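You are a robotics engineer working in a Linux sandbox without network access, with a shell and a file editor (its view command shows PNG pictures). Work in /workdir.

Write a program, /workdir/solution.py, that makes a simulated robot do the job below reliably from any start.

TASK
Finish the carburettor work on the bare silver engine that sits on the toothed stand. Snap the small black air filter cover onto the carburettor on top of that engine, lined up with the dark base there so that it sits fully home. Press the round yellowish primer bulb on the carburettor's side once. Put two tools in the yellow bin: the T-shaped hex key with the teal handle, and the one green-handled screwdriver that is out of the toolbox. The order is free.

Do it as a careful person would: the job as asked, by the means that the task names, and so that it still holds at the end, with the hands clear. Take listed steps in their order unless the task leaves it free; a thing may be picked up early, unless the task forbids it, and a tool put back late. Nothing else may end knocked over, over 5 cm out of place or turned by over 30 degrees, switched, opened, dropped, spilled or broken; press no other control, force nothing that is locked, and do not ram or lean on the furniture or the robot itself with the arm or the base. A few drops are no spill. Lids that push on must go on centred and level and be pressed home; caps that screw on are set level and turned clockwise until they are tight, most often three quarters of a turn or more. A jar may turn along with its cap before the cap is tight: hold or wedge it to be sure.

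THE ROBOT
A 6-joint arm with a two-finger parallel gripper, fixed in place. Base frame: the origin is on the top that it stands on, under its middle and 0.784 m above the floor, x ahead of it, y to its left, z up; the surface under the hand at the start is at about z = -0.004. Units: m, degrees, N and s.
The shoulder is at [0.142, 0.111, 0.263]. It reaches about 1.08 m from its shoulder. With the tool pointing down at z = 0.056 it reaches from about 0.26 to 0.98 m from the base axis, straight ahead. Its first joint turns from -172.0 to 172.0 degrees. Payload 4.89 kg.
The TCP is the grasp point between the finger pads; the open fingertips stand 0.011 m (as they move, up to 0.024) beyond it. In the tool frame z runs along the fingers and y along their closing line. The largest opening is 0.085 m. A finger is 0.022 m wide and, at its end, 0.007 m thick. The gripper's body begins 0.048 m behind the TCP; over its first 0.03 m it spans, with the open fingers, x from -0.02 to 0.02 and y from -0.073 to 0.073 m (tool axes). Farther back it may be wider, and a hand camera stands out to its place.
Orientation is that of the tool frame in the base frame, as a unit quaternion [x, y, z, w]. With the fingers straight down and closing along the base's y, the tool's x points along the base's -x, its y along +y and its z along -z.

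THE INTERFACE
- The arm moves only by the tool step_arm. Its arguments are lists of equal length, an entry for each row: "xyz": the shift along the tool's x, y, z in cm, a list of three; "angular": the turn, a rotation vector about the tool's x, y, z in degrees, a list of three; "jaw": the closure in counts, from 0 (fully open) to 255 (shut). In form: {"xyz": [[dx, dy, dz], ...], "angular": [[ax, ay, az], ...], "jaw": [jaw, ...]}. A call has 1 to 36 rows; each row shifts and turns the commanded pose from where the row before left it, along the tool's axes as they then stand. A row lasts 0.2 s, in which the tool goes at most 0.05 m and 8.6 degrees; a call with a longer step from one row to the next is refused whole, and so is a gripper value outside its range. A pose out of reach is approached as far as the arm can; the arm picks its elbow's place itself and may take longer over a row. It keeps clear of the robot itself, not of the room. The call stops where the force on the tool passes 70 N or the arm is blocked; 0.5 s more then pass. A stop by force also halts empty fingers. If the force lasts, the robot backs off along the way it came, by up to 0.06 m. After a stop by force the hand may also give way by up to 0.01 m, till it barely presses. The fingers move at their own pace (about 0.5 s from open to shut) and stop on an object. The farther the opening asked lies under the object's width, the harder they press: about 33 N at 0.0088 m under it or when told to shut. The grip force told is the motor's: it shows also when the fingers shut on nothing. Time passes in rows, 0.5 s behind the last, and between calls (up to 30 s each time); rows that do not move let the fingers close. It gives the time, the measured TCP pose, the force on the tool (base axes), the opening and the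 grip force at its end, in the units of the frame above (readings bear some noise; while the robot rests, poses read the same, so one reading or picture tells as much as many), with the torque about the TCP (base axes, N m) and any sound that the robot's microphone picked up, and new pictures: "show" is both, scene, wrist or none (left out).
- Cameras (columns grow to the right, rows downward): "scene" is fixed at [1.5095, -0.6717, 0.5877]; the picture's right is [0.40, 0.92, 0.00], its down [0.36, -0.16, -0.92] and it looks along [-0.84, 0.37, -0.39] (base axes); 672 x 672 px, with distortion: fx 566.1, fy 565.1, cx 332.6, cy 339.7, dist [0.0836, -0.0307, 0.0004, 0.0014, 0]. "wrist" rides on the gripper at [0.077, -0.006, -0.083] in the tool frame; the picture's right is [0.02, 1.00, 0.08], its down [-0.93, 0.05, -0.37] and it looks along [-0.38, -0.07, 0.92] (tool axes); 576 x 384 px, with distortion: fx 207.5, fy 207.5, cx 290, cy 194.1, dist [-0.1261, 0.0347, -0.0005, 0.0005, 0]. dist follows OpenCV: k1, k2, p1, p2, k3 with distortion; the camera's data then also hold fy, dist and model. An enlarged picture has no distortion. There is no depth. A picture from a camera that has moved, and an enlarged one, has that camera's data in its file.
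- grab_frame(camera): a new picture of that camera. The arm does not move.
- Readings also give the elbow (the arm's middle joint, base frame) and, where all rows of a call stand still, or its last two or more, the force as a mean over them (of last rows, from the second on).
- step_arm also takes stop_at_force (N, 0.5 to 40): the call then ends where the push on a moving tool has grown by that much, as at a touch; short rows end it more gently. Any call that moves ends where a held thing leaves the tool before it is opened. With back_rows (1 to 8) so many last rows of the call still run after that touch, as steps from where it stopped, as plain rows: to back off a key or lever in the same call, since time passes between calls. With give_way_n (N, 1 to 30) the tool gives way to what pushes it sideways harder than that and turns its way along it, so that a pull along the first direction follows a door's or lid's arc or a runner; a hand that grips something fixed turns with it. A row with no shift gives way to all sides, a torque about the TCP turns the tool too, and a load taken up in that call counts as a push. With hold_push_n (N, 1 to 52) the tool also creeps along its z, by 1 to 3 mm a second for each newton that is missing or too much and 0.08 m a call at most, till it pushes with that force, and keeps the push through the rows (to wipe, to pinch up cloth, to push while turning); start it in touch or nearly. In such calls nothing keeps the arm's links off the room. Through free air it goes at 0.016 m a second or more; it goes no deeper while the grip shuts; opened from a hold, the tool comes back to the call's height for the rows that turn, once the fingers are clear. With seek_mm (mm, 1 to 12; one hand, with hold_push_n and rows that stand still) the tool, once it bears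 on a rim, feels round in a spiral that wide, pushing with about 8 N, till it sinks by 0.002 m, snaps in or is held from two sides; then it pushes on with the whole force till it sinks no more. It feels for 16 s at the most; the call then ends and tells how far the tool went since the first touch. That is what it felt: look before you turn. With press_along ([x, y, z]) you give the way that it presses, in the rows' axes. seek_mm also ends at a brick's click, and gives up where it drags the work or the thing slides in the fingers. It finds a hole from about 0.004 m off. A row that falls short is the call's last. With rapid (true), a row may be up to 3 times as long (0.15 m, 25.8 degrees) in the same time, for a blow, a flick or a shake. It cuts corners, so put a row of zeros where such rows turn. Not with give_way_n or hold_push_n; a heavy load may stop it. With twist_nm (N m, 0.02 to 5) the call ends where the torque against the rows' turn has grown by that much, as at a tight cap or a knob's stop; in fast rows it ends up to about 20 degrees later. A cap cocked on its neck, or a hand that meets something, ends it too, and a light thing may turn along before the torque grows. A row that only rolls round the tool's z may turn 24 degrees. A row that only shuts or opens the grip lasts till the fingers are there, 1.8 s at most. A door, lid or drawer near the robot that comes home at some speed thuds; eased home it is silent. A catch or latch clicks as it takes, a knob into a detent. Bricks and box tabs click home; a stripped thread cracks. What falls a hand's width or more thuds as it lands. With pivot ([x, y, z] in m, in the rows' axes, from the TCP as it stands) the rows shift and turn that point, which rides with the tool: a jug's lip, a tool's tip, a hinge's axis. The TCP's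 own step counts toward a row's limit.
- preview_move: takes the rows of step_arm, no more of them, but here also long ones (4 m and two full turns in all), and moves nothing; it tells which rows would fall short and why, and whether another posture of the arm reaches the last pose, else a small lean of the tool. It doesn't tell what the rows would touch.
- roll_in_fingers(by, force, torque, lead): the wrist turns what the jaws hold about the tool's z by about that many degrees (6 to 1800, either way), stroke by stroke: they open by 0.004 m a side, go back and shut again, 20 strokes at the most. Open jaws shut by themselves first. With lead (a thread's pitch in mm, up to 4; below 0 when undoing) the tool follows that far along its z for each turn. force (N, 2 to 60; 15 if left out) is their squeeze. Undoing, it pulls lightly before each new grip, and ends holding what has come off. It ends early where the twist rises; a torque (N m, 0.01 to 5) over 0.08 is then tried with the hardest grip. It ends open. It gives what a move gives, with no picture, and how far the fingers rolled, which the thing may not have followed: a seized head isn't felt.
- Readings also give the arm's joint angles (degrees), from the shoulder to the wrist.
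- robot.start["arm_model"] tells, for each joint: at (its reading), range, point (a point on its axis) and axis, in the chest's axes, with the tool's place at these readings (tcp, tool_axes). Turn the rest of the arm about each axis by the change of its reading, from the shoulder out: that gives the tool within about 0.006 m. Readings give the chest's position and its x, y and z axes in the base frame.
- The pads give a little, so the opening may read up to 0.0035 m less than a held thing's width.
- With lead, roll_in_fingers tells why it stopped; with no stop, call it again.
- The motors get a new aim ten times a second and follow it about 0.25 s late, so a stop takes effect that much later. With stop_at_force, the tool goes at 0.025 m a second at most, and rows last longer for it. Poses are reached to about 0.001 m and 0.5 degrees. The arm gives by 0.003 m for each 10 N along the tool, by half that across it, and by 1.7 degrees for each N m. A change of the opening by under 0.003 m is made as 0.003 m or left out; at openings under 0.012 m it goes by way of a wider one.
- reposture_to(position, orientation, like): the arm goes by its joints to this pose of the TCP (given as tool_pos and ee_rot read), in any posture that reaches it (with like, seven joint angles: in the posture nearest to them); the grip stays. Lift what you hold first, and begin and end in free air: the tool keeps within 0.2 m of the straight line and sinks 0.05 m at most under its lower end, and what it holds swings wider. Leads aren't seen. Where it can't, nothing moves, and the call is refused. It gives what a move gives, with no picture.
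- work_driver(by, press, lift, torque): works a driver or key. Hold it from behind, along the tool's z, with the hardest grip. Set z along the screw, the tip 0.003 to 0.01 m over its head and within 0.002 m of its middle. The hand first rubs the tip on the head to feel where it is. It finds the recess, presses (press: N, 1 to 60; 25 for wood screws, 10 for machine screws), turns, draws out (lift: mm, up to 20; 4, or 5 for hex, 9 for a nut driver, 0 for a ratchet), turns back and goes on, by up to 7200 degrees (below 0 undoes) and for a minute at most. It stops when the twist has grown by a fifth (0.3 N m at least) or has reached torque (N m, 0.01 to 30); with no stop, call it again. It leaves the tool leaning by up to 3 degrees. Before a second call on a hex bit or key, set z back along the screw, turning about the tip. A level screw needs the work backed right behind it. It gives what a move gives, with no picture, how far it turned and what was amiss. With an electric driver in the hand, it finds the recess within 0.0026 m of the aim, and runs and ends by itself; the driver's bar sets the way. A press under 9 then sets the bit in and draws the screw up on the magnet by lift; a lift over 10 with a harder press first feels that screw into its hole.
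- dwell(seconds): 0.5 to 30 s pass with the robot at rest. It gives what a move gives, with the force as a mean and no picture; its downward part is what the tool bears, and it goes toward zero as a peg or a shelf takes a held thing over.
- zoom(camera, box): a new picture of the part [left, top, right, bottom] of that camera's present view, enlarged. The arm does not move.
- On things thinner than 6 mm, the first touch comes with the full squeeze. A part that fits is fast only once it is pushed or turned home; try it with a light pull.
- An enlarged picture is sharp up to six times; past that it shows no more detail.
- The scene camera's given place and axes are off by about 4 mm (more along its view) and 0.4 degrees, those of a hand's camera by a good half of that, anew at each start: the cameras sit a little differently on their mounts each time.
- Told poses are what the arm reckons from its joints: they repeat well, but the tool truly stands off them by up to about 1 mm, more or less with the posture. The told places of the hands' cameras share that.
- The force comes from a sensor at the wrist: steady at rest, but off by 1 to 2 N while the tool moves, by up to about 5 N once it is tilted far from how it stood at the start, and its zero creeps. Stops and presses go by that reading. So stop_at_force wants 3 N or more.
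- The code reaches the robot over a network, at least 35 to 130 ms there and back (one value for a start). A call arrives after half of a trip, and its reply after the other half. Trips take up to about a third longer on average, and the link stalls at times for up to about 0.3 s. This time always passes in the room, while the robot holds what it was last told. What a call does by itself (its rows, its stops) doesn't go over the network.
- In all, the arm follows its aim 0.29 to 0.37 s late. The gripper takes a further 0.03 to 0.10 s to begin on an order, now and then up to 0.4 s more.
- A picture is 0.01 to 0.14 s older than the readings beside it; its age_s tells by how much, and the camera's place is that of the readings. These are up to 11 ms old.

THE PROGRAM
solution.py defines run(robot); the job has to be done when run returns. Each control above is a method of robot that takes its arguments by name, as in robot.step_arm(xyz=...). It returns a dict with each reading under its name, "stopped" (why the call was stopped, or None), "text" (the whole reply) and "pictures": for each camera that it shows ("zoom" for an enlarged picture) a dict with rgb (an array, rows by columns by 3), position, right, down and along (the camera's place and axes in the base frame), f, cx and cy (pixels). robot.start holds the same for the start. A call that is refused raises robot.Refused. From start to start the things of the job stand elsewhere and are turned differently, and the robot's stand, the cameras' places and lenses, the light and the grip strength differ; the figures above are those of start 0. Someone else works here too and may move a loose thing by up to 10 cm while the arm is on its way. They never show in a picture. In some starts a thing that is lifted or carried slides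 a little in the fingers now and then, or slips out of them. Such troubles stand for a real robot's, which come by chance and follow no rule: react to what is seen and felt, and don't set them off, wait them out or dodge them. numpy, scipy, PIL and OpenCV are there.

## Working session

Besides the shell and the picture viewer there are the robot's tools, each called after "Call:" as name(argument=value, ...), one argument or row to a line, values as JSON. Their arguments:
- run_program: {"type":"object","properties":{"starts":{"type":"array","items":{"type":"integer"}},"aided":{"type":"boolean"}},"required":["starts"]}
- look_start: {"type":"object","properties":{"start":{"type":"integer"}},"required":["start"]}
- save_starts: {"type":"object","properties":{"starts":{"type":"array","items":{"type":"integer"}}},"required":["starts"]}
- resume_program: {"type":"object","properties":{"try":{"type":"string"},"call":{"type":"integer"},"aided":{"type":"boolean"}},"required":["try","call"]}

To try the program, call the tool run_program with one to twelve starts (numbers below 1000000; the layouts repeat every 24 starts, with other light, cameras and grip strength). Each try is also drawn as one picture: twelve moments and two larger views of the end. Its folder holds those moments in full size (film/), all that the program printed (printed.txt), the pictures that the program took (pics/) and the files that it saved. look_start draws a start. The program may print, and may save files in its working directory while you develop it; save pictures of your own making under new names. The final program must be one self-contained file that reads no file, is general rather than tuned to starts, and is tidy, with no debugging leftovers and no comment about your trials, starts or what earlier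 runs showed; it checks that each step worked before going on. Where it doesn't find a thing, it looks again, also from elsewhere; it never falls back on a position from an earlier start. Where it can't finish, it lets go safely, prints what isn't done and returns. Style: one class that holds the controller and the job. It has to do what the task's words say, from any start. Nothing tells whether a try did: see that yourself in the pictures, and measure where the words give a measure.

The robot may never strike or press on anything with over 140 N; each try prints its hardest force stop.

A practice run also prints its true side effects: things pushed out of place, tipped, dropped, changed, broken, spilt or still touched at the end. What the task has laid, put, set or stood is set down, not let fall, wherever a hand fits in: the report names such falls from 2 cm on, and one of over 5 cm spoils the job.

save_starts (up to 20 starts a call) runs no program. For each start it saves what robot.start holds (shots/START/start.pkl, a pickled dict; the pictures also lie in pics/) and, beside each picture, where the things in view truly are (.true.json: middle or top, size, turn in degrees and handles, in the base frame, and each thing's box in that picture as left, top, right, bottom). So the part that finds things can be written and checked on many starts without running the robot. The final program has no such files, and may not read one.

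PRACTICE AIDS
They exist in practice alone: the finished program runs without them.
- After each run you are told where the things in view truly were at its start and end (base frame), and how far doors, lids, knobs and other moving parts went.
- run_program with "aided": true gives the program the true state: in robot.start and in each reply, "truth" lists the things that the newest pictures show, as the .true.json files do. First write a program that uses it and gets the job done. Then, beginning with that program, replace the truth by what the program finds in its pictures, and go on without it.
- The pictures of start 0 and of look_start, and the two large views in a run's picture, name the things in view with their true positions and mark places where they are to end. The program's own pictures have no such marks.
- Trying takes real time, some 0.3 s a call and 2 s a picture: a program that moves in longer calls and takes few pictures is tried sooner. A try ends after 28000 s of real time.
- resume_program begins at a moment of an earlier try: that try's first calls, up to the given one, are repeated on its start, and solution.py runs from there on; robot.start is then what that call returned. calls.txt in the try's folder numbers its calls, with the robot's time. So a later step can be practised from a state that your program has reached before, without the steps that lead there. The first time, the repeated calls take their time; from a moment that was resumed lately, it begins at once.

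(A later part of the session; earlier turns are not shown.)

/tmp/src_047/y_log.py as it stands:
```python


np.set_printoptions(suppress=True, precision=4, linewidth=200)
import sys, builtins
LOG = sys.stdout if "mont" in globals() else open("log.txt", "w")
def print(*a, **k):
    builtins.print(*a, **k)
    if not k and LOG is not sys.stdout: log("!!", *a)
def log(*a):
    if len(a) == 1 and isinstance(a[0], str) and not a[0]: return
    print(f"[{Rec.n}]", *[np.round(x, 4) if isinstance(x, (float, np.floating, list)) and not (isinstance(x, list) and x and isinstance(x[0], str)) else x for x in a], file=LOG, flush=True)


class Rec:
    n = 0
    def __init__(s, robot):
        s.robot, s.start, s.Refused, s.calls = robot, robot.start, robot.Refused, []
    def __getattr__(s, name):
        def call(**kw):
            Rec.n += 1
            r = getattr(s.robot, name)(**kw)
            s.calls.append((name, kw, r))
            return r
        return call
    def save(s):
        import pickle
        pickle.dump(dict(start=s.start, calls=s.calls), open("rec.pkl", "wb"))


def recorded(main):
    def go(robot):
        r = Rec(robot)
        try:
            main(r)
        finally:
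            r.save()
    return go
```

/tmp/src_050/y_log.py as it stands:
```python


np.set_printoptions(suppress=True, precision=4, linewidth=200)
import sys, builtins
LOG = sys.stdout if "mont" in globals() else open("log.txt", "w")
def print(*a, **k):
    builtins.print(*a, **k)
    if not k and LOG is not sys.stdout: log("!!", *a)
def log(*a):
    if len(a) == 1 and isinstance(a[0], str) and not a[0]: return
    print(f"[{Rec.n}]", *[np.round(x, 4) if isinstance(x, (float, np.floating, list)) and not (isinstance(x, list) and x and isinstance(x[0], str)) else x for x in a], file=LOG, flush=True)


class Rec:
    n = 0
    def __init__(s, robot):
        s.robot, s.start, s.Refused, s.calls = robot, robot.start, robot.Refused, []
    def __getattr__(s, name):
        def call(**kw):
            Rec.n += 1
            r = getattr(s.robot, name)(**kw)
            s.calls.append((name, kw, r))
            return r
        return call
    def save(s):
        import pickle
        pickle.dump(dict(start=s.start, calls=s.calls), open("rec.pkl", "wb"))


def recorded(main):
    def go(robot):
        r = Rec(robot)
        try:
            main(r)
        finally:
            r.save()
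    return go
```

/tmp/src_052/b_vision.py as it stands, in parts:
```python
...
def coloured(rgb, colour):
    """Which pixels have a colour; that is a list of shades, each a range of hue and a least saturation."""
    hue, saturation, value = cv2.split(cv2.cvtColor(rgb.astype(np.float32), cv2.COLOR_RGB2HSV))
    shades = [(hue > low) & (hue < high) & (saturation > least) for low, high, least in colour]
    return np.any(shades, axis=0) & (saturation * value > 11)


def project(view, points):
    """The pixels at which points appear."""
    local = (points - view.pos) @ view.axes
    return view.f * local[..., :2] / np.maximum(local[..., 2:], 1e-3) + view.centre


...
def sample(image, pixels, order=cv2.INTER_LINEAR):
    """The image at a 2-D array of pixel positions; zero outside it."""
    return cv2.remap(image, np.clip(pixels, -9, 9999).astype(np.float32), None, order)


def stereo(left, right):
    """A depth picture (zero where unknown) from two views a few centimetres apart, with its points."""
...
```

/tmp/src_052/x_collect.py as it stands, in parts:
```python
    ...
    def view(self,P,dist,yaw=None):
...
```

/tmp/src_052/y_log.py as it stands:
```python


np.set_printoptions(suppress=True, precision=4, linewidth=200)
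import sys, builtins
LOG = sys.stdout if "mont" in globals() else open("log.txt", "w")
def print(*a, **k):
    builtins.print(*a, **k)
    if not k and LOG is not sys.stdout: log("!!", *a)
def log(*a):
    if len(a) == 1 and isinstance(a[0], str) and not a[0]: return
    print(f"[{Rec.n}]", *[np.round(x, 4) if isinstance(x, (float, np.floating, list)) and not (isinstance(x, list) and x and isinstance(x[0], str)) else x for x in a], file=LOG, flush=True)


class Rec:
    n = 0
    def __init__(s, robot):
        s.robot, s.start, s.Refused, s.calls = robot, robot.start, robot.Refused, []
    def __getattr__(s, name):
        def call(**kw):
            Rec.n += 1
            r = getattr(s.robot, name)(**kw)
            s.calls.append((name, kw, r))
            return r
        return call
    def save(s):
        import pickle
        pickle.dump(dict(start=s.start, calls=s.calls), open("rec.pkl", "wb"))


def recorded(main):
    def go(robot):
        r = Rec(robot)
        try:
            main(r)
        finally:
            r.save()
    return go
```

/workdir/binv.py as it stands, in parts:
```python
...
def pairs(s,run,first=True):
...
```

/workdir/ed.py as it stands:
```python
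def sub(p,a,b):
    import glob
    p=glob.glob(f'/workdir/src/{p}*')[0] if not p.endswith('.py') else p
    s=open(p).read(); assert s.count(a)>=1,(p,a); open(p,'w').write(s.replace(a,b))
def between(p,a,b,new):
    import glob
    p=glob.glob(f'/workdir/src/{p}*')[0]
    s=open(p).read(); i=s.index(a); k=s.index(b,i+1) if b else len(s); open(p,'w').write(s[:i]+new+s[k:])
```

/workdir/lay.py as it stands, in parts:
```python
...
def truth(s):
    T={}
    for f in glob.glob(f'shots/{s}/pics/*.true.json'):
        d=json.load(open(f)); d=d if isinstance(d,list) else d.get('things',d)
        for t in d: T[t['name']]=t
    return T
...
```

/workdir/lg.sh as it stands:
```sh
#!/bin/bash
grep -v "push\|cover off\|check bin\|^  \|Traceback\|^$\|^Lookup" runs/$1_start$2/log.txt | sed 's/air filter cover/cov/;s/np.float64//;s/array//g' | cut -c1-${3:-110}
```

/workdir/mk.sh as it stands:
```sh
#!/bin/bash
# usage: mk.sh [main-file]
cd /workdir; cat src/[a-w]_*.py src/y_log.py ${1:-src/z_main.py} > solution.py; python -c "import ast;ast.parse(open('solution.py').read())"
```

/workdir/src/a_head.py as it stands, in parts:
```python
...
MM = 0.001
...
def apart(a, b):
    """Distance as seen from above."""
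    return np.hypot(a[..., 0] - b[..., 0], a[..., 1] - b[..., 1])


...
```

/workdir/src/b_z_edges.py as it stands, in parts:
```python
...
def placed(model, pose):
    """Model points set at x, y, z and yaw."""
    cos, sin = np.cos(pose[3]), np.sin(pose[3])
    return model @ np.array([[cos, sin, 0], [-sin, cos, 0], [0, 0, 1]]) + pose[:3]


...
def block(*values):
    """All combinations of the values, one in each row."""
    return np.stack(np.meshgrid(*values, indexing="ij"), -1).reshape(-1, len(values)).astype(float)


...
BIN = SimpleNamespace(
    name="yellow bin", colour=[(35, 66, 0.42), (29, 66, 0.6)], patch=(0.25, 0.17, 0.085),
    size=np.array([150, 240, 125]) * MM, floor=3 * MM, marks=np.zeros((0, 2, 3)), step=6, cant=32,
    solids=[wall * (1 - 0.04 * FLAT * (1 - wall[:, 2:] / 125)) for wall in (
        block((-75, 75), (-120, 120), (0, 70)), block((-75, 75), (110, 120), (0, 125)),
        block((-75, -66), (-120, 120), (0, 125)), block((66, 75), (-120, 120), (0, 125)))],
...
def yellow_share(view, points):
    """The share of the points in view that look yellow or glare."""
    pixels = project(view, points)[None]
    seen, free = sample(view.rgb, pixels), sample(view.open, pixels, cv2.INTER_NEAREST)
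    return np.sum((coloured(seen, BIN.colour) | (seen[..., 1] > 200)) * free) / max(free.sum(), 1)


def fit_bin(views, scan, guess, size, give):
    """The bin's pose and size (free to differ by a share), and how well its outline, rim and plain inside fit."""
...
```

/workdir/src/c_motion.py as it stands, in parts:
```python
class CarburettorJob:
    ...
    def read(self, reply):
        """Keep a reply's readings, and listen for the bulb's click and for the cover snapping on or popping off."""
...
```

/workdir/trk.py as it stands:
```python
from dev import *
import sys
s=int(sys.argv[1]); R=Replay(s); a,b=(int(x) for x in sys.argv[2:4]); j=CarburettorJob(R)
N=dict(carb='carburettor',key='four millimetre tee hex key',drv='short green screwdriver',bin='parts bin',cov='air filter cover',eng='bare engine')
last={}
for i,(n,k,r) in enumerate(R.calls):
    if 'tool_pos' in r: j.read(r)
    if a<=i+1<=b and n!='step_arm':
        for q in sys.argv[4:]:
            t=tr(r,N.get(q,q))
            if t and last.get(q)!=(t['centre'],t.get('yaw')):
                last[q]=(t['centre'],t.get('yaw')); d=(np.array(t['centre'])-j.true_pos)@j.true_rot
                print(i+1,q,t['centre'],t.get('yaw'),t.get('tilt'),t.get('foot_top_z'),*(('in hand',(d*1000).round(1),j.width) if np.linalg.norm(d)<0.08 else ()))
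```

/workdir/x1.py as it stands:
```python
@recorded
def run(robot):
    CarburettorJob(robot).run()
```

View /workdir/v/a.png

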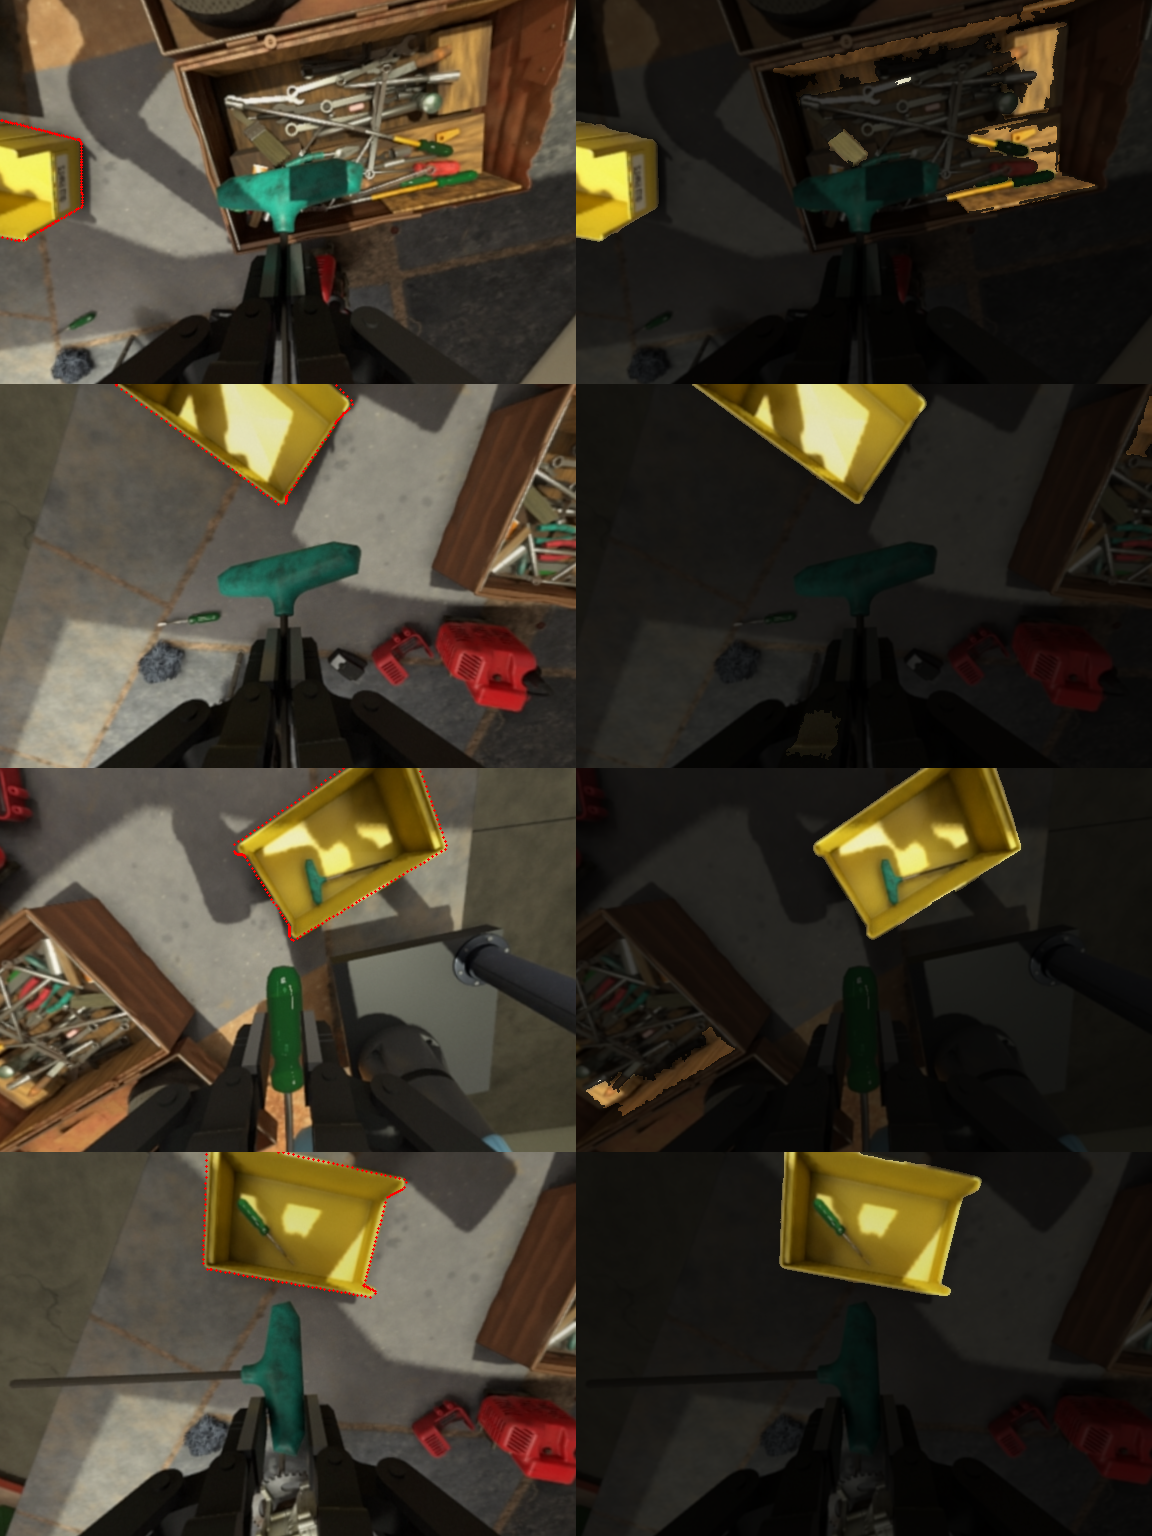

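```bash
cd /workdir && python - <<'EOF'
from ed import *
between('b_z','def yellow_share','def fit_bin','''def yellow_share(view, points):
    """The share of some points that a view shows as yellow or glaring."""
    seen = sample(view.rgb, project(view, points)[None])
    return np.mean(coloured(seen, BIN.colour) | (seen[..., 1] > 200))


''')
EOF
timeout 550 python - <<'EOF'
__name__='x'
exec(open('binq.py').read())
A=[];seen=set()
for f in sorted(glob.glob('runs/0[345]*_start*/rec.pkl'))[::-1]:
    run,s=re.search(r'(\d+)_start(\d+)',f).groups()
    if s in seen: continue
    seen.add(s)
    try:
        for p in pairs(int(s),run,first=False):
            if p.truth is None or apart(np.array(p.truth['centre']),p.pose)>0.04: continue
            y=yellow_share(p.V[0],placed(block(range(-65, 66, 10), range(-105, 106, 10), (12, 62))*MM*p.size/BIN.size,p.pose))
            A.append(y)
            if y<0.76:
                V=p.V; side=1 if (V[1].pos-V[0].pos)@V[0].axes[:,0]>0 else -1
                pose,size,m=fit_bin(V,stereo(*V[::side]),p.pose,BIN.size,0.05); print(s,run,p.n,round(y,2),round(m,2),np.degrees(pose[3]).round()%360,{k:v for k,v in p.truth.items() if 'yaw' in k or 'turn' in k})
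    except Exception as e: pass
print(len(A),np.percentile(A,[0,1,5,50]))
EOF
./mk.sh x1.py
```

```text
306 052 146 0.4 0.66 263.0 {'yaw': 83.0}
306 052 195 0.73 1.18 83.0 {'yaw': 83.0}
162 049 81 0.0 0.16 83.0 {'yaw': 83.0}
385 [0.     0.7695 0.8412 0.9448]
```

```bash
cd /workdir && ./mk.sh x1.py && grep -c "cut_off\|yellow_share" solution.py
```

```text
6
```

Call:
run_program(
  starts=[306,305,186,210,234,185,209,263],
  aided=true,
)

```text
start 306: the program ran to its end; ended at 657 s after 343 calls; force stops 0; side effects: none; picture: runs/053_start306/film.png
truly, at the start (base frame, m): carburettor middle [0.35, -0.81, 0.262], turned -130.0 degrees; primer bulb middle [0.334, -0.849, 0.258], slid to -0.0 (shut 0.0, open 0.006); four millimetre tee hex key middle [0.033, -1.108, 0.001], turned -108.0 degrees; parts bin middle [0.1, -0.329, 0.05], turned 83.0 degrees; short green screwdriver middle [0.145, -0.731, 0.001], turned -143.0 degrees; choke lever middle [0.324, -0.784, 0.271], turned to 0.0 degrees (shut 0.0, open 40.0); left carburettor screw middle [0.35, -0.811, 0.258], turned -130.0 degrees; stop switch wire middle [0.433, -0.753, 0.204]; starter cup middle [0.331, -0.795, 0.194], turned to 0.0 degrees (shut 0.0, open 360.0); right carburettor screw middle [0.358, -0.839, 0.258], turned -130.0 degrees; intake block middle [0.354, -0.825, 0.233], turned -130.0 degrees; bare engine middle [0.345, -0.803, 0.197], turned -130.0 degrees
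truly, at the end (base frame, m): carburettor middle [0.351, -0.81, 0.262], turned -130.0 degrees; primer bulb middle [0.335, -0.849, 0.258], slid to -0.0 (shut 0.0, open 0.006); four millimetre tee hex key middle [0.116, -0.348, 0.005], turned -157.0 degrees; parts bin middle [0.1, -0.329, 0.05], turned 83.0 degrees; short green screwdriver middle [0.084, -0.318, 0.004], turned -157.0 degrees; air filter cover middle [0.35, -0.803, 0.296], turned 50.0 degrees; choke lever middle [0.324, -0.784, 0.271], turned to 0.0 degrees (shut 0.0, open 40.0); right carburettor screw middle [0.359, -0.839, 0.258], turned -129.0 degrees; throttle lever middle [0.368, -0.847, 0.258], turned to -0.0 degrees (shut 0.0, open 60.0); intake block middle [0.355, -0.825, 0.233], turned -129.0 degrees; starter cup middle [0.331, -0.795, 0.194], turned to -0.0 degrees (shut 0.0, open 360.0); bare engine middle [0.345, -0.803, 0.197], turned -130.0 degrees; stop switch wire middle [0.433, -0.753, 0.204]; spark plug middle [0.404, -0.875, 0.182], turned -130.0 degrees; sprocket engine stand middle [0.345, -0.819, 0.062], turned -95.0 degrees
truly, parts that move: primer bulb slides from 0 (shut) to 6 (open) mm: -0 at the start, -0 to 6 on the way, -0 at the end; choke lever turns from 0 (shut) to 40 (open) degrees: 0 at the start, 0 to 0 on the way, 0 at the end; starter cup turns from 0 (shut) to 360 (open) degrees: 0 at the start, 0 to 0 on the way, -0 at the end; red pliers handle turns from 0 (shut) to 32 (open) degrees: 0 at the start, 0 to 0 on the way, 0 at the end; throttle lever turns from 0 (shut) to 60 (open) degrees: -0 at the start, -0 to -0 on the way, -0 at the end; teal pliers handle turns from 0 (shut) to 32 (open) degrees: -0 at the start, -0 to -0 on the way, -0 at the end
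Trying again: the air filter cover slipped out of the fingers.

start 305: the program ran to its end; ended at 912 s after 434 calls; force stops 0; side effects: none; picture: runs/053_start305/film.png
truly, at the start (base frame, m): carburettor middle [0.853, -0.359, 0.267], turned -82.0 degrees; primer bulb middle [0.87, -0.398, 0.264], slid to -0.0 (shut 0.0, open 0.006); four millimetre tee hex key middle [0.787, -0.715, 0.006], turned -70.0 degrees; parts bin middle [0.344, -0.193, 0.06], turned 152.0 degrees; short green screwdriver middle [0.539, -0.562, 0.006], turned -159.0 degrees; choke lever middle [0.815, -0.361, 0.276], turned to 0.0 degrees (shut 0.0, open 40.0)
truly, at the end (base frame, m): carburettor middle [0.854, -0.358, 0.267], turned -83.0 degrees; primer bulb middle [0.872, -0.397, 0.264], slid to -0.0 (shut 0.0, open 0.006); four millimetre tee hex key middle [0.798, -0.711, 0.006], turned -69.0 degrees; parts bin middle [0.344, -0.193, 0.06], turned 152.0 degrees; oily cotton rag middle [0.737, -0.552, 0.012]; spark plug boot middle [1.043, -0.784, 0.151], turned -27.0 degrees; spare engine spark plug middle [1.047, -0.79, 0.13], turned -27.0 degrees; ignition lead middle [1.047, -0.741, 0.129]; second engine cover middle [1.106, -0.805, 0.105], turned -27.0 degrees; spare red engine middle [1.1, -0.793, 0.066], turned -27.0 degrees; sprocket engine stand middle [0.855, -0.369, 0.068], turned -47.0 degrees
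truly, parts that move: primer bulb slides from 0 (shut) to 6 (open) mm: -0 at the start, -0 to 6 on the way, -0 at the end; choke lever turns from 0 (shut) to 40 (open) degrees: 0 at the start, 0 to 0 on the way, 0 at the end; starter cup turns from 0 (shut) to 360 (open) degrees: 0 at the start, 0 to 0 on the way, -0 at the end; throttle lever turns from 0 (shut) to 60 (open) degrees: -0 at the start, -0 to -0 on the way, -0 at the end; teal pliers handle turns from 0 (shut) to 32 (open) degrees: -0 at the start, -0 to -0 on the way, -0 at the end; red pliers handle turns from 0 (shut) to 32 (open) degrees: 0 at the start, 0 to 0 on the way, 0 at the end; toolbox lid turns from 0 (shut) to 180 (open) degrees: 180 at the start, 180 to 180 on the way, 180 at the end; toolbox handle turns from 0 (shut) to 95 (open) degrees: 0 at the start, 0 to 0 on the way, 0 at the end
Trying again: no clear way for the arm.
Trying again: no clear way for the arm.
Trying again: no clear way for the arm.
Trying again: no clear way for the arm.
Trying again: no clear way for the arm.
Trying again: no clear way for the arm.
Trying again: no clear way for the arm.
Trying again: no clear way for the arm.
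Trying again: no clear way for the arm.
Trying again: no clear way for the arm.
Trying again: no clear way for the arm.
Trying again: no clear way for the arm.
Trying again: no clear way for the arm.
Trying again: no clear way for the arm.
Trying again: no clear way for the arm.
Trying again: no clear way for the arm.
Trying again: no clear way for the arm.
Trying again: no clear way for the arm.
Trying again: no clear way for the arm.
Trying again: no clear way for the arm.
Trying again: no clear way for the arm.
Trying again: no clear way for the arm.
Trying again: no clear way for the arm.
Trying again: no clear way for the arm.
Not done: putting the hex key into the bin.

start 186: the program ran to its end; ended at 448 s after 207 calls; force stops 0; side effects: none; picture: runs/053_start186/film.png
truly, at the start (base frame, m): carburettor middle [0.35, -0.81, 0.262], turned -130.0 degrees; primer bulb middle [0.334, -0.849, 0.258], slid to -0.0 (shut 0.0, open 0.006); four millimetre tee hex key middle [0.033, -1.108, 0.001], turned -108.0 degrees; parts bin middle [0.1, -0.329, 0.05], turned 83.0 degrees; short green screwdriver middle [0.145, -0.731, 0.001], turned -143.0 degrees
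truly, at the end (base frame, m): carburettor middle [0.351, -0.811, 0.262], turned -130.0 degrees; primer bulb middle [0.335, -0.85, 0.258], slid to -0.0 (shut 0.0, open 0.006); four millimetre tee hex key middle [0.108, -0.346, 0.005], turned -157.0 degrees; parts bin middle [0.1, -0.329, 0.05], turned 83.0 degrees; short green screwdriver middle [0.067, -0.318, 0.004], turned -158.0 degrees; air filter cover middle [0.351, -0.804, 0.296], turned 50.0 degrees; choke lever middle [0.325, -0.785, 0.271], turned to 0.0 degrees (shut 0.0, open 40.0); right carburettor screw middle [0.359, -0.839, 0.258], turned -129.0 degrees; throttle lever middle [0.368, -0.848, 0.258], turned to -0.0 degrees (shut 0.0, open 60.0); intake block middle [0.354, -0.825, 0.233], turned -129.0 degrees; starter cup middle [0.331, -0.795, 0.194], turned to -0.0 degrees (shut 0.0, open 360.0); bare engine middle [0.345, -0.803, 0.197], turned -130.0 degrees; stop switch wire middle [0.433, -0.753, 0.204]; spark plug middle [0.404, -0.875, 0.182], turned -130.0 degrees; sprocket engine stand middle [0.345, -0.819, 0.062], turned -95.0 degrees
truly, parts that move: primer bulb slides from 0 (shut) to 6 (open) mm: -0 at the start, -0 to 5.8 on the way, -0 at the end; choke lever turns from 0 (shut) to 40 (open) degrees: 0 at the start, 0 to 0 on the way, 0 at the end; starter cup turns from 0 (shut) to 360 (open) degrees: 0 at the start, 0 to 0 on the way, -0 at the end; red pliers handle turns from 0 (shut) to 32 (open) degrees: 0 at the start, 0 to 0 on the way, 0 at the end; throttle lever turns from 0 (shut) to 60 (open) degrees: -0 at the start, -0 to -0 on the way, -0 at the end; teal pliers handle turns from 0 (shut) to 32 (open) degrees: -0 at the start, -0 to -0 on the way, -0 at the end

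start 210: the program ran to its end; ended at 444 s after 206 calls; force stops 0; side effects: none; picture: runs/053_start210/film.png
truly, at the start (base frame, m): carburettor middle [0.35, -0.81, 0.262], turned -130.0 degrees; primer bulb middle [0.334, -0.849, 0.258], slid to -0.0 (shut 0.0, open 0.006); four millimetre tee hex key middle [0.033, -1.108, 0.001], turned -108.0 degrees; parts bin middle [0.1, -0.329, 0.05], turned 83.0 degrees; short green screwdriver middle [0.145, -0.731, 0.001], turned -143.0 degrees; choke lever middle [0.324, -0.784, 0.271], turned to 0.0 degrees (shut 0.0, open 40.0); stop switch wire middle [0.433, -0.753, 0.204]; left carburettor screw middle [0.35, -0.811, 0.258], turned -130.0 degrees; wire brush middle [0.566, -0.313, 0.074], turned 78.0 degrees; spark plug socket middle [0.584, -0.32, 0.073], turned 78.0 degrees; starter cup middle [0.331, -0.795, 0.194], turned to 0.0 degrees (shut 0.0, open 360.0); sealant tube middle [0.555, -0.291, 0.065], turned -94.0 degrees; right carburettor screw middle [0.358, -0.839, 0.258], turned -130.0 degrees; intake block middle [0.354, -0.825, 0.233], turned -130.0 degrees
truly, at the end (base frame, m): carburettor middle [0.352, -0.81, 0.262], turned -130.0 degrees; primer bulb middle [0.335, -0.849, 0.258], slid to -0.0 (shut 0.0, open 0.006); four millimetre tee hex key middle [0.117, -0.32, 0.005], turned 152.0 degrees; parts bin middle [0.1, -0.33, 0.05], turned 83.0 degrees; air filter cover middle [0.351, -0.804, 0.296], turned 50.0 degrees; choke lever middle [0.326, -0.784, 0.271], turned to 0.0 degrees (shut 0.0, open 40.0); intake block middle [0.354, -0.825, 0.233], turned -130.0 degrees; stop switch wire middle [0.433, -0.753, 0.204]; starter cup middle [0.331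, -0.795, 0.194], turned to 0.0 degrees (shut 0.0, open 360.0); bare engine middle [0.345, -0.803, 0.197], turned -130.0 degrees; sprocket engine stand middle [0.345, -0.819, 0.062], turned -95.0 degrees
truly, parts that move: primer bulb slides from 0 (shut) to 6 (open) mm: -0 at the start, -0 to 6 on the way, -0 at the end; choke lever turns from 0 (shut) to 40 (open) degrees: 0 at the start, 0 to 0 on the way, 0 at the end; starter cup turns from 0 (shut) to 360 (open) degrees: 0 at the start, 0 to 0 on the way, 0 at the end; red pliers handle turns from 0 (shut) to 32 (open) degrees: 0 at the start, 0 to 0 on the way, 0 at the end; throttle lever turns from 0 (shut) to 60 (open) degrees: -0 at the start, -0 to -0 on the way, -0 at the end; teal pliers handle turns from 0 (shut) to 32 (open) degrees: -0 at the start, -0 to -0 on the way, -0 at the end; toolbox lid turns from 0 (shut) to 180 (open) degrees: 180 at the start, 180 to 180 on the way, 180 at the end

start 234: the program ran to its end; ended at 462 s after 230 calls; force stops 0; side effects: none; picture: runs/053_start234/film.png
truly, at the start (base frame, m): carburettor middle [0.35, -0.81, 0.262], turned -130.0 degrees; primer bulb middle [0.334, -0.849, 0.258], slid to -0.0 (shut 0.0, open 0.006); four millimetre tee hex key middle [0.033, -1.108, 0.001], turned -108.0 degrees; parts bin middle [0.1, -0.329, 0.05], turned 83.0 degrees; short green screwdriver middle [0.145, -0.731, 0.001], turned -143.0 degrees
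truly, at the end (base frame, m): carburettor middle [0.351, -0.81, 0.262], turned -130.0 degrees; primer bulb middle [0.335, -0.849, 0.258], slid to -0.0 (shut 0.0, open 0.006); parts bin middle [0.1, -0.329, 0.05], turned 83.0 degrees; air filter cover middle [0.351, -0.803, 0.296], turned 50.0 degrees; choke lever middle [0.325, -0.784, 0.271], turned to 0.0 degrees (shut 0.0, open 40.0); intake block middle [0.355, -0.825, 0.233], turned -129.0 degrees; stop switch wire middle [0.433, -0.753, 0.204]; starter cup middle [0.331, -0.795, 0.194], turned to -0.0 degrees (shut 0.0, open 360.0); bare engine middle [0.345, -0.803, 0.197], turned -130.0 degrees; sprocket engine stand middle [0.345, -0.819, 0.062], turned -95.0 degrees
truly, parts that move: primer bulb slides from 0 (shut) to 6 (open) mm: -0 at the start, -0 to 6 on the way, -0 at the end; choke lever turns from 0 (shut) to 40 (open) degrees: 0 at the start, 0 to 0 on the way, 0 at the end; starter cup turns from 0 (shut) to 360 (open) degrees: 0 at the start, 0 to 0 on the way, -0 at the end; red pliers handle turns from 0 (shut) to 32 (open) degrees: 0 at the start, 0 to 0 on the way, 0 at the end; throttle lever turns from 0 (shut) to 60 (open) degrees: -0 at the start, -0 to -0 on the way, -0 at the end
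Trying again: the air filter cover slipped out of the fingers.

start 185: the program ran to its end; ended at 278 s after 162 calls; force stops 0; side effects: none; picture: runs/053_start185/film.png
truly, at the start (base frame, m): carburettor middle [0.853, -0.359, 0.267], turned -82.0 degrees; primer bulb middle [0.87, -0.398, 0.264], slid to -0.0 (shut 0.0, open 0.006); four millimetre tee hex key middle [0.787, -0.715, 0.006], turned -70.0 degrees; parts bin middle [0.344, -0.193, 0.06], turned 152.0 degrees; short green screwdriver middle [0.539, -0.562, 0.006], turned -159.0 degrees; tin lid middle [0.607, 0.117, 0.092], turned -32.0 degrees; wire brush middle [0.633, 0.136, 0.079], turned 126.0 degrees; sealant tube middle [0.61, 0.143, 0.071], turned -47.0 degrees
truly, at the end (base frame, m): carburettor middle [0.854, -0.358, 0.267], turned -83.0 degrees; primer bulb middle [0.871, -0.397, 0.264], slid to -0.0 (shut 0.0, open 0.006); parts bin middle [0.344, -0.193, 0.06], turned 152.0 degrees; air filter cover middle [0.849, -0.354, 0.301], turned 97.0 degrees; choke lever middle [0.817, -0.36, 0.276], turned to 0.0 degrees (shut 0.0, open 40.0); intake block middle [0.867, -0.366, 0.239], turned -82.0 degrees; starter cup middle [0.829, -0.363, 0.199], turned to -0.0 degrees (shut 0.0, open 360.0); bare engine middle [0.844, -0.359, 0.203], turned -82.0 degrees; stop switch wire middle [0.867, -0.26, 0.209]; sprocket engine stand middle [0.855, -0.369, 0.068], turned -47.0 degrees
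truly, parts that move: primer bulb slides from 0 (shut) to 6 (open) mm: -0 at the start, -0 to 6 on the way, -0 at the end; choke lever turns from 0 (shut) to 40 (open) degrees: 0 at the start, 0 to 0 on the way, 0 at the end; starter cup turns from 0 (shut) to 360 (open) degrees: 0 at the start, 0 to 0 on the way, -0 at the end; toolbox lid turns from 0 (shut) to 180 (open) degrees: 180 at the start, 180 to 180 on the way, 180 at the end; throttle lever turns from 0 (shut) to 60 (open) degrees: -0 at the start, -0 to -0 on the way, -0 at the end

start 209: the program ran to its end; ended at 330 s after 165 calls; force stops 0; side effects: none; picture: runs/053_start209/film.png
truly, at the start (base frame, m): carburettor middle [0.853, -0.359, 0.267], turned -82.0 degrees; primer bulb middle [0.87, -0.398, 0.264], slid to -0.0 (shut 0.0, open 0.006); four millimetre tee hex key middle [0.787, -0.715, 0.006], turned -70.0 degrees; parts bin middle [0.344, -0.193, 0.06], turned 152.0 degrees; short green screwdriver middle [0.539, -0.562, 0.006], turned -159.0 degrees; tin lid middle [0.607, 0.117, 0.092], turned -32.0 degrees; wire brush middle [0.633, 0.136, 0.079], turned 126.0 degrees; sealant tube middle [0.61, 0.143, 0.071], turned -47.0 degrees; spark plug socket middle [0.65, 0.145, 0.078], turned 126.0 degrees; glue tube middle [0.651, 0.099, 0.071], turned 147.0 degrees; teal screwdriver middle [0.646, 0.18, 0.075], turned 159.0 degrees; spark plug boot middle [0.844, 0.144, 0.158], turned -105.0 degrees; cleaning brush middle [0.545, 0.191, 0.049], turned 16.0 degrees; short tee spanner middle [0.669, 0.264, 0.087], turned 71.0 degrees; nine millimetre combination spanner middle [0.691, 0.18, 0.068], turned -124.0 degrees; red pliers middle [0.658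, 0.261, 0.078], turned -103.0 degrees
truly, at the end (base frame, m): carburettor middle [0.854, -0.359, 0.267], turned -83.0 degrees; primer bulb middle [0.872, -0.397, 0.264], slid to -0.0 (shut 0.0, open 0.006); parts bin middle [0.344, -0.193, 0.06], turned 152.0 degrees; air filter cover middle [0.849, -0.355, 0.301], turned 97.0 degrees; choke lever middle [0.817, -0.36, 0.276], turned to 0.0 degrees (shut 0.0, open 40.0); intake block middle [0.867, -0.366, 0.239], turned -82.0 degrees; starter cup middle [0.829, -0.363, 0.199], turned to -0.0 degrees (shut 0.0, open 360.0); bare engine middle [0.844, -0.358, 0.203], turned -82.0 degrees; stop switch wire middle [0.866, -0.26, 0.209]; sprocket engine stand middle [0.855, -0.369, 0.068], turned -47.0 degrees
truly, parts that move: primer bulb slides from 0 (shut) to 6 (open) mm: -0 at the start, -0 to 6 on the way, -0 at the end; choke lever turns from 0 (shut) to 40 (open) degrees: 0 at the start, 0 to 0 on the way, 0 at the end; throttle lever turns from 0 (shut) to 60 (open) degrees: -0 at the start, -0 to -0 on the way, -0 at the end; starter cup turns from 0 (shut) to 360 (open) degrees: 0 at the start, 0 to 0 on the way, -0 at the end; toolbox lid turns from 0 (shut) to 180 (open) degrees: 180 at the start, 180 to 180 on the way, 180 at the end

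start 263: the program ran to its end; ended at 569 s after 292 calls; force stops 0; side effects: none; picture: runs/053_start263/film.png
truly, at the start (base frame, m): carburettor middle [0.111, -0.767, 0.268], turned 94.0 degrees; primer bulb middle [0.095, -0.728, 0.264], slid to -0.0 (shut 0.0, open 0.006); four millimetre tee hex key middle [0.188, -0.262, 0.007], turned 65.0 degrees; parts bin middle [0.647, -0.835, 0.066], turned 89.0 degrees; short green screwdriver middle [0.379, -0.488, 0.007], turned 89.0 degrees; right carburettor screw middle [0.085, -0.752, 0.265], turned 94.0 degrees; throttle lever middle [0.073, -0.751, 0.264], turned to -0.0 degrees (shut 0.0, open 60.0); left carburettor screw middle [0.11, -0.767, 0.265], turned 94.0 degrees; choke lever middle [0.148, -0.768, 0.277], turned to 0.0 degrees (shut 0.0, open 40.0); intake block middle [0.098, -0.759, 0.239], turned 94.0 degrees; spark plug boot middle [-0.052, -0.331, 0.152], turned 149.0 degrees; ignition lead middle [-0.059, -0.374, 0.129]; starter cup middle [0.135, -0.765, 0.2], turned to 0.0 degrees (shut 0.0, open 360.0); spark plug middle [0.027, -0.757, 0.188], turned 94.0 degrees; bare engine middle [0.12, -0.768, 0.204], turned 94.0 degrees; spare engine spark plug middle [-0.055, -0.325, 0.131], turned 149.0 degrees
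truly, at the end (base frame, m): carburettor middle [0.109, -0.769, 0.268], turned 94.0 degrees; primer bulb middle [0.094, -0.729, 0.264], slid to -0.0 (shut 0.0, open 0.006); parts bin middle [0.601, -0.763, 0.066], turned 88.0 degrees; air filter cover middle [0.113, -0.773, 0.302], turned -86.0 degrees; choke lever middle [0.146, -0.77, 0.277], turned to 0.0 degrees (shut 0.0, open 40.0); intake block middle [0.096, -0.76, 0.239], turned 94.0 degrees; starter cup middle [0.134, -0.765, 0.2], turned to 0.0 degrees (shut 0.0, open 360.0); bare engine middle [0.119, -0.769, 0.204], turned 95.0 degrees; stop switch wire middle [0.091, -0.866, 0.21]; sprocket engine stand middle [0.109, -0.757, 0.068], turned 129.0 degrees
truly, parts that move: primer bulb slides from 0 (shut) to 6 (open) mm: -0 at the start, -0 to 6 on the way, -0 at the end; throttle lever turns from 0 (shut) to 60 (open) degrees: -0 at the start, -0 to -0 on the way, -0 at the end; choke lever turns from 0 (shut) to 40 (open) degrees: 0 at the start, 0 to 0 on the way, 0 at the end; starter cup turns from 0 (shut) to 360 (open) degrees: 0 at the start, 0 to 0 on the way, 0 at the end
Trying again: the fingers missed the yellow bin.
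Trying again: the air filter cover slipped out of the fingers.
```

```bash
cd /workdir && python chk.py 053 | cut -c1-200 | grep -v "no clear"; ./lg.sh 053 305 170 | head -50; echo; ./lg.sh 053 263 130 | grep "bin\|!!\|route"; python trk.py 263 0 292 bin | head -20; grep -c "no route" runs/053*/log.txt
```

```text
053_start185 162 {'key': [-20, 7, 12], 'drv': [29, 15, 12]} 57:click 157:snap | F20 
053_start186 207 {'key': [-15, -10, 13], 'drv': [6, 34, 12]} 49:click 205:snap | F24 
053_start209 165 {'key': [-11, 4, 12], 'drv': [37, 3, 12]} 56:click 160:snap | F21 
053_start210 206 {'key': [11, -15, 13], 'drv': [-43, 35, 12]} 48:click 199:snap | F23 
053_start234 230 {'key': [17, -12, 13], 'drv': [-3, 30, 12]} 50:click 224:snap | F19 ['169:stopped in row 4: the held t']
      [169] !! Trying again: the air filter cover slipped out of the fingers.
053_start263 292 {'key': [24, -5, 14], 'drv': [-3, -35, 13]} 40:click 288:snap | F20 ['258:stopped in row 4: the held t']
      [101] !! Trying again: the fingers missed the yellow bin.
      [258] !! Trying again: the air filter cover slipped out of the fingers.
053_start305 434 {'key': [-644, 244, 8], 'drv': [18, 12, 12]} 48:click 237:snap | F24 ['247:stopped in row 16: the force', '375:stopped in row 16: the force']
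      [434] !! Not done: putting the hex key into the bin.
053_start306 343 {'key': [-16, -18, 13], 'drv': [8, 17, 12]} 49:click 175:thud 339:snap | F22 ['175:stopped in row 6: the held t']
      [175] !! Trying again: the air filter cover slipped out of the fingers.
[29] base [ 0.8484 -0.3531  0.2847  4.8443] 1.1993
[31] base [ 0.8465 -0.3571  0.2844  4.8467] 1.4309
[33] base [ 0.8499 -0.3556  0.2852  4.844 ] 1.3854
[35] base [ 0.8475 -0.3533  0.2845  4.8453] 1.5377
[35] mount [-0.545  -1.1492 -1.3743  2.8444 -0.1185  1.5361] res 0.7111
[43] table -0.0028 -0.0019
[48] bulb True 7.3699 0.0078 -0.2793
[55] bin [ 0.3443 -0.1926 -0.0019  2.6598] [0.1613 0.2365 0.1212] 1.4528
[55] plan hex key 0.0 ((0.0), ([-0.028 ,  0.    ,  0.0255]), ([ 0., -0., -1.]))
[60] hex key [ 0.7871 -0.7154 -0.0019  5.0703] 1.1125
[60] plan hex key 0.5027 ((0.5026548245743669), ([-0.0333,  0.    ,  0.0279]), ([ 0.4067, -0.    , -0.9135]))
[62] hex key [ 0.7877 -0.7141 -0.0019  5.0707] 1.197
[70] gripped hex key 0.0045 [-0.24  0.46 -0.48] 29.0 [-0.0005 -0.     -0.    ]
[71] berth [-0.01   -0.0247  0.0309] -250.0 [-0.0538 -0.4032 -0.9135]
[71] no route [ -49.4845   12.5195   23.5307   22.7051   -7.9914 -161.6202] [ -37.9629   93.9058  148.1086   12.6824  -20.5459 -122.6684] -0.0297
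[71] !! Trying again: no clear way for the arm.
[73] berth [-0.0069  0.0029  0.0309] -120.0 [ 0.3434  0.2179 -0.9135]
[73] no route [ -58.2854   14.5689   20.6421   23.5943   -4.5256 -169.7598] [-75.0288 101.1892 145.8659  -7.5949  22.8343  71.0375] -0.0383
[73] !! Trying again: no clear way for the arm.
[75] berth [0.0069 0.0029 0.0309] -60.0 [-0.017   0.4064 -0.9135]
[75] no route [ -60.7401   13.3958   13.0567   23.7528   -3.5398 -172.0135] [-65.3206  90.8419 132.1433 -22.3909   8.8715  20.5224] -0.0442
[75] !! Trying again: no clear way for the arm.
[85] put down hex key [-0.0004 -0.0001 -0.0014] [-0.84  0.48  4.37]
[88] plan hex key 0.0324 ((3.941251193779073e-11), ([-0.028 ,  0.    ,  0.0255]), ([ 0., -0., -1.]))
[92] hex key [ 0.7905 -0.7137 -0.0019  5.0669] 1.0667
[92] plan hex key 0.7232 ((0.5026548245743669), ([-0.0333,  0.    ,  0.0279]), ([ 0.4067, -0.    , -0.9135]))
[94] hex key [ 0.7882 -0.7138 -0.0019  5.0722] 1.1806
[102] gripped hex key 0.0045 [-0.53  0.33  0.19] 29.5 [-0.0002 -0.     -0.0006]
[103] berth [ 0.0069 -0.0295  0.0309] -300.0 [-0.3434 -0.2179 -0.9135]
[103] no route [ -49.4358   12.4676   23.3941   22.71     -7.9767 -161.6556] [-36.4795  90.7019 136.5032  -9.1152 -22.297  -67.0773] -0.0254
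[103] !! Trying again: no clear way for the arm.
[105] berth [-0.0069 -0.0013  0.0309] -240.0 [ 0.017  -0.4064 -0.9135]
[105] no route [ -58.2366   14.548    20.5705   23.597    -4.5104 -169.7946] [ -44.8528   95.6397  151.9109   18.1049  -16.027  -139.8204] -0.0385
[105] !! Trying again: no clear way for the arm.
[107] berth [-0.01    0.0043  0.0309] -110.0 [ 0.3004  0.2743 -0.9135]
[107] no route [ -60.6917   13.3702   12.9752   23.755    -3.5244 -172.0486] [-73.5973  98.3011 142.5027 -11.042   21.4438  61.908 ] -0.0446
[107] !! Trying again: no clear way for the arm.
[115] put down hex key [-0.0002 -0.0002 -0.0018] [-2.51  0.13  6.38]
[118] plan screwdriver -0.0 ((0.0), ([-0.035 ,  0.    ,  0.0257]), ([ 0., -0., -1.]))
[118] no route [ -49.4445   12.3903   23.7605   22.7111   -7.9734 -161.6636] [ -45.3632   57.9398   95.9604   14.3426  -18.0674 -127.6551] -0.0336
[118] no route [ -49.4445   12.3903   23.7605   22.7111   -7.9734 -161.6636] [ -59.7864   65.4196  111.1313   22.3731    5.1021 -158.7767] -0.0372
[118] no route [ -49.4445   12.3903   23.7605   22.7111   -7.9734 -161.6636] [ -57.1537   53.9165   64.1875   -0.       -0.     -157.1537] -0.0416
[118] no route [ -49.4445   12.3903   23.7605   22.7111   -7.9734 -161.6636] [-56.6817  54.0711  64.4422   0.       0.       3.3183] -0.0427
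[124] screwdriver [ 0.7983 -0.7217 -0.0019  4.9631] 0.6964
[124] screwdriver [ 0.8382 -0.7159 -0.0019  5.5579] 0.4024
[124] screwdriver [ 0.7433 -0.6592 -0.0019  3.4758] 0.5361
[138] screwdriver [ 0.9559  0.6448 -0.0019  4.4478] 0.5831
[138] screwdriver [ 0.819   0.533  -0.0019  2.7043] 0.556
[143] screwdriver [ 0.8494  0.3916 -0.0019  1.3015] 0.689
[143] screwdriver [ 0.9022  0.5005 -0.0019  1.1149] 0.6731

[47] bin [ 0.6476 -0.8331 -0.0014  1.5499] [0.1375 0.2376 0.1354] 1.4596
[52] no route [-120.553   132.1343  155.0728    7.6506    8.5566  140.0202] [-72.1388  69.7619 102.2736   0.      -0.     147.8612
[52] no route [-120.553   132.1343  155.0728    7.6506    8.5566  140.0202] [-71.1482  64.6042  94.5801   0.       0.       8.8518
[52] no route [-120.553   132.1343  155.0728    7.6506    8.5566  140.0202] [-74.6517  77.3729 118.7342  11.0072   3.2063 145.6573
[52] no route [-120.553   132.1343  155.0728    7.6506    8.5566  140.0202] [ -69.2554   68.555   100.5163   -0.       -0.     -12
[90] bin [ 0.647  -0.8335 -0.0014  1.55  ] [0.1377 0.238  0.1355] 1.3362
[90] shift yellow bin 12 ((0.93), ([-0.1532,  0.1286,  0.    ]))
[100] gripped yellow bin 0.0 [0.62 0.7  0.29] 25.9 [ 0.0004  0.0001 -0.0003]
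[101] !! Trying again: the fingers missed the yellow bin.
[108] bin [ 0.5992 -0.7587 -0.0014  1.5357] [0.1377 0.2376 0.1355] 1.3979
[108] shift yellow bin 12 ((0.06), ([-0.0766,  0.0643,  0.    ]))
[119] gripped yellow bin 0.0028 [-0.45  1.16  0.6 ] 28.0 [-0.0004  0.0002 -0.0003]
[130] bin [ 0.5275 -0.6968 -0.0014  1.5328] [0.1381 0.2386 0.1356] 1.3792
[162] bin [ 0.5261 -0.6966 -0.0014  1.529 ] [0.1379 0.2382 0.1356] 1.4129
[191] bin [ 0.5247 -0.6986 -0.0014  1.5324] [0.1381 0.2377 0.1355] 1.4316
[196] bin [ 0.5248 -0.6988 -0.0014  1.5304] [0.1381 0.2377 0.1355] 1.4309
[196] shift yellow bin 12 ((0.0), ([ 0.074 , -0.0599,  0.    ]))
[206] gripped yellow bin 0.0028 [-0.24  0.59 -0.39] 27.6 [-0.0002 -0.0005  0.0004]
[217] bin [ 0.6017 -0.7619 -0.0014  1.5269] [0.137  0.2372 0.1353] 1.4152
[258] !! Trying again: the cov slipped out of the fingers.
2 bin [0.647, -0.835, 0.066] 89.0 0 [-0.002, 0.133]
106 bin [0.599, -0.759, 0.066] 88.0 0 [-0.002, 0.133]
128 bin [0.525, -0.697, 0.066] 88.0 0 [-0.002, 0.133]
215 bin [0.601, -0.763, 0.066] 88.0 0 [-0.002, 0.133]
runs/053_start185/log.txt:0
runs/053_start186/log.txt:3
runs/053_start209/log.txt:0
runs/053_start210/log.txt:3
runs/053_start234/log.txt:4
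runs/053_start263/log.txt:4
runs/053_start305/log.txt:30
runs/053_start306/log.txt:3
```

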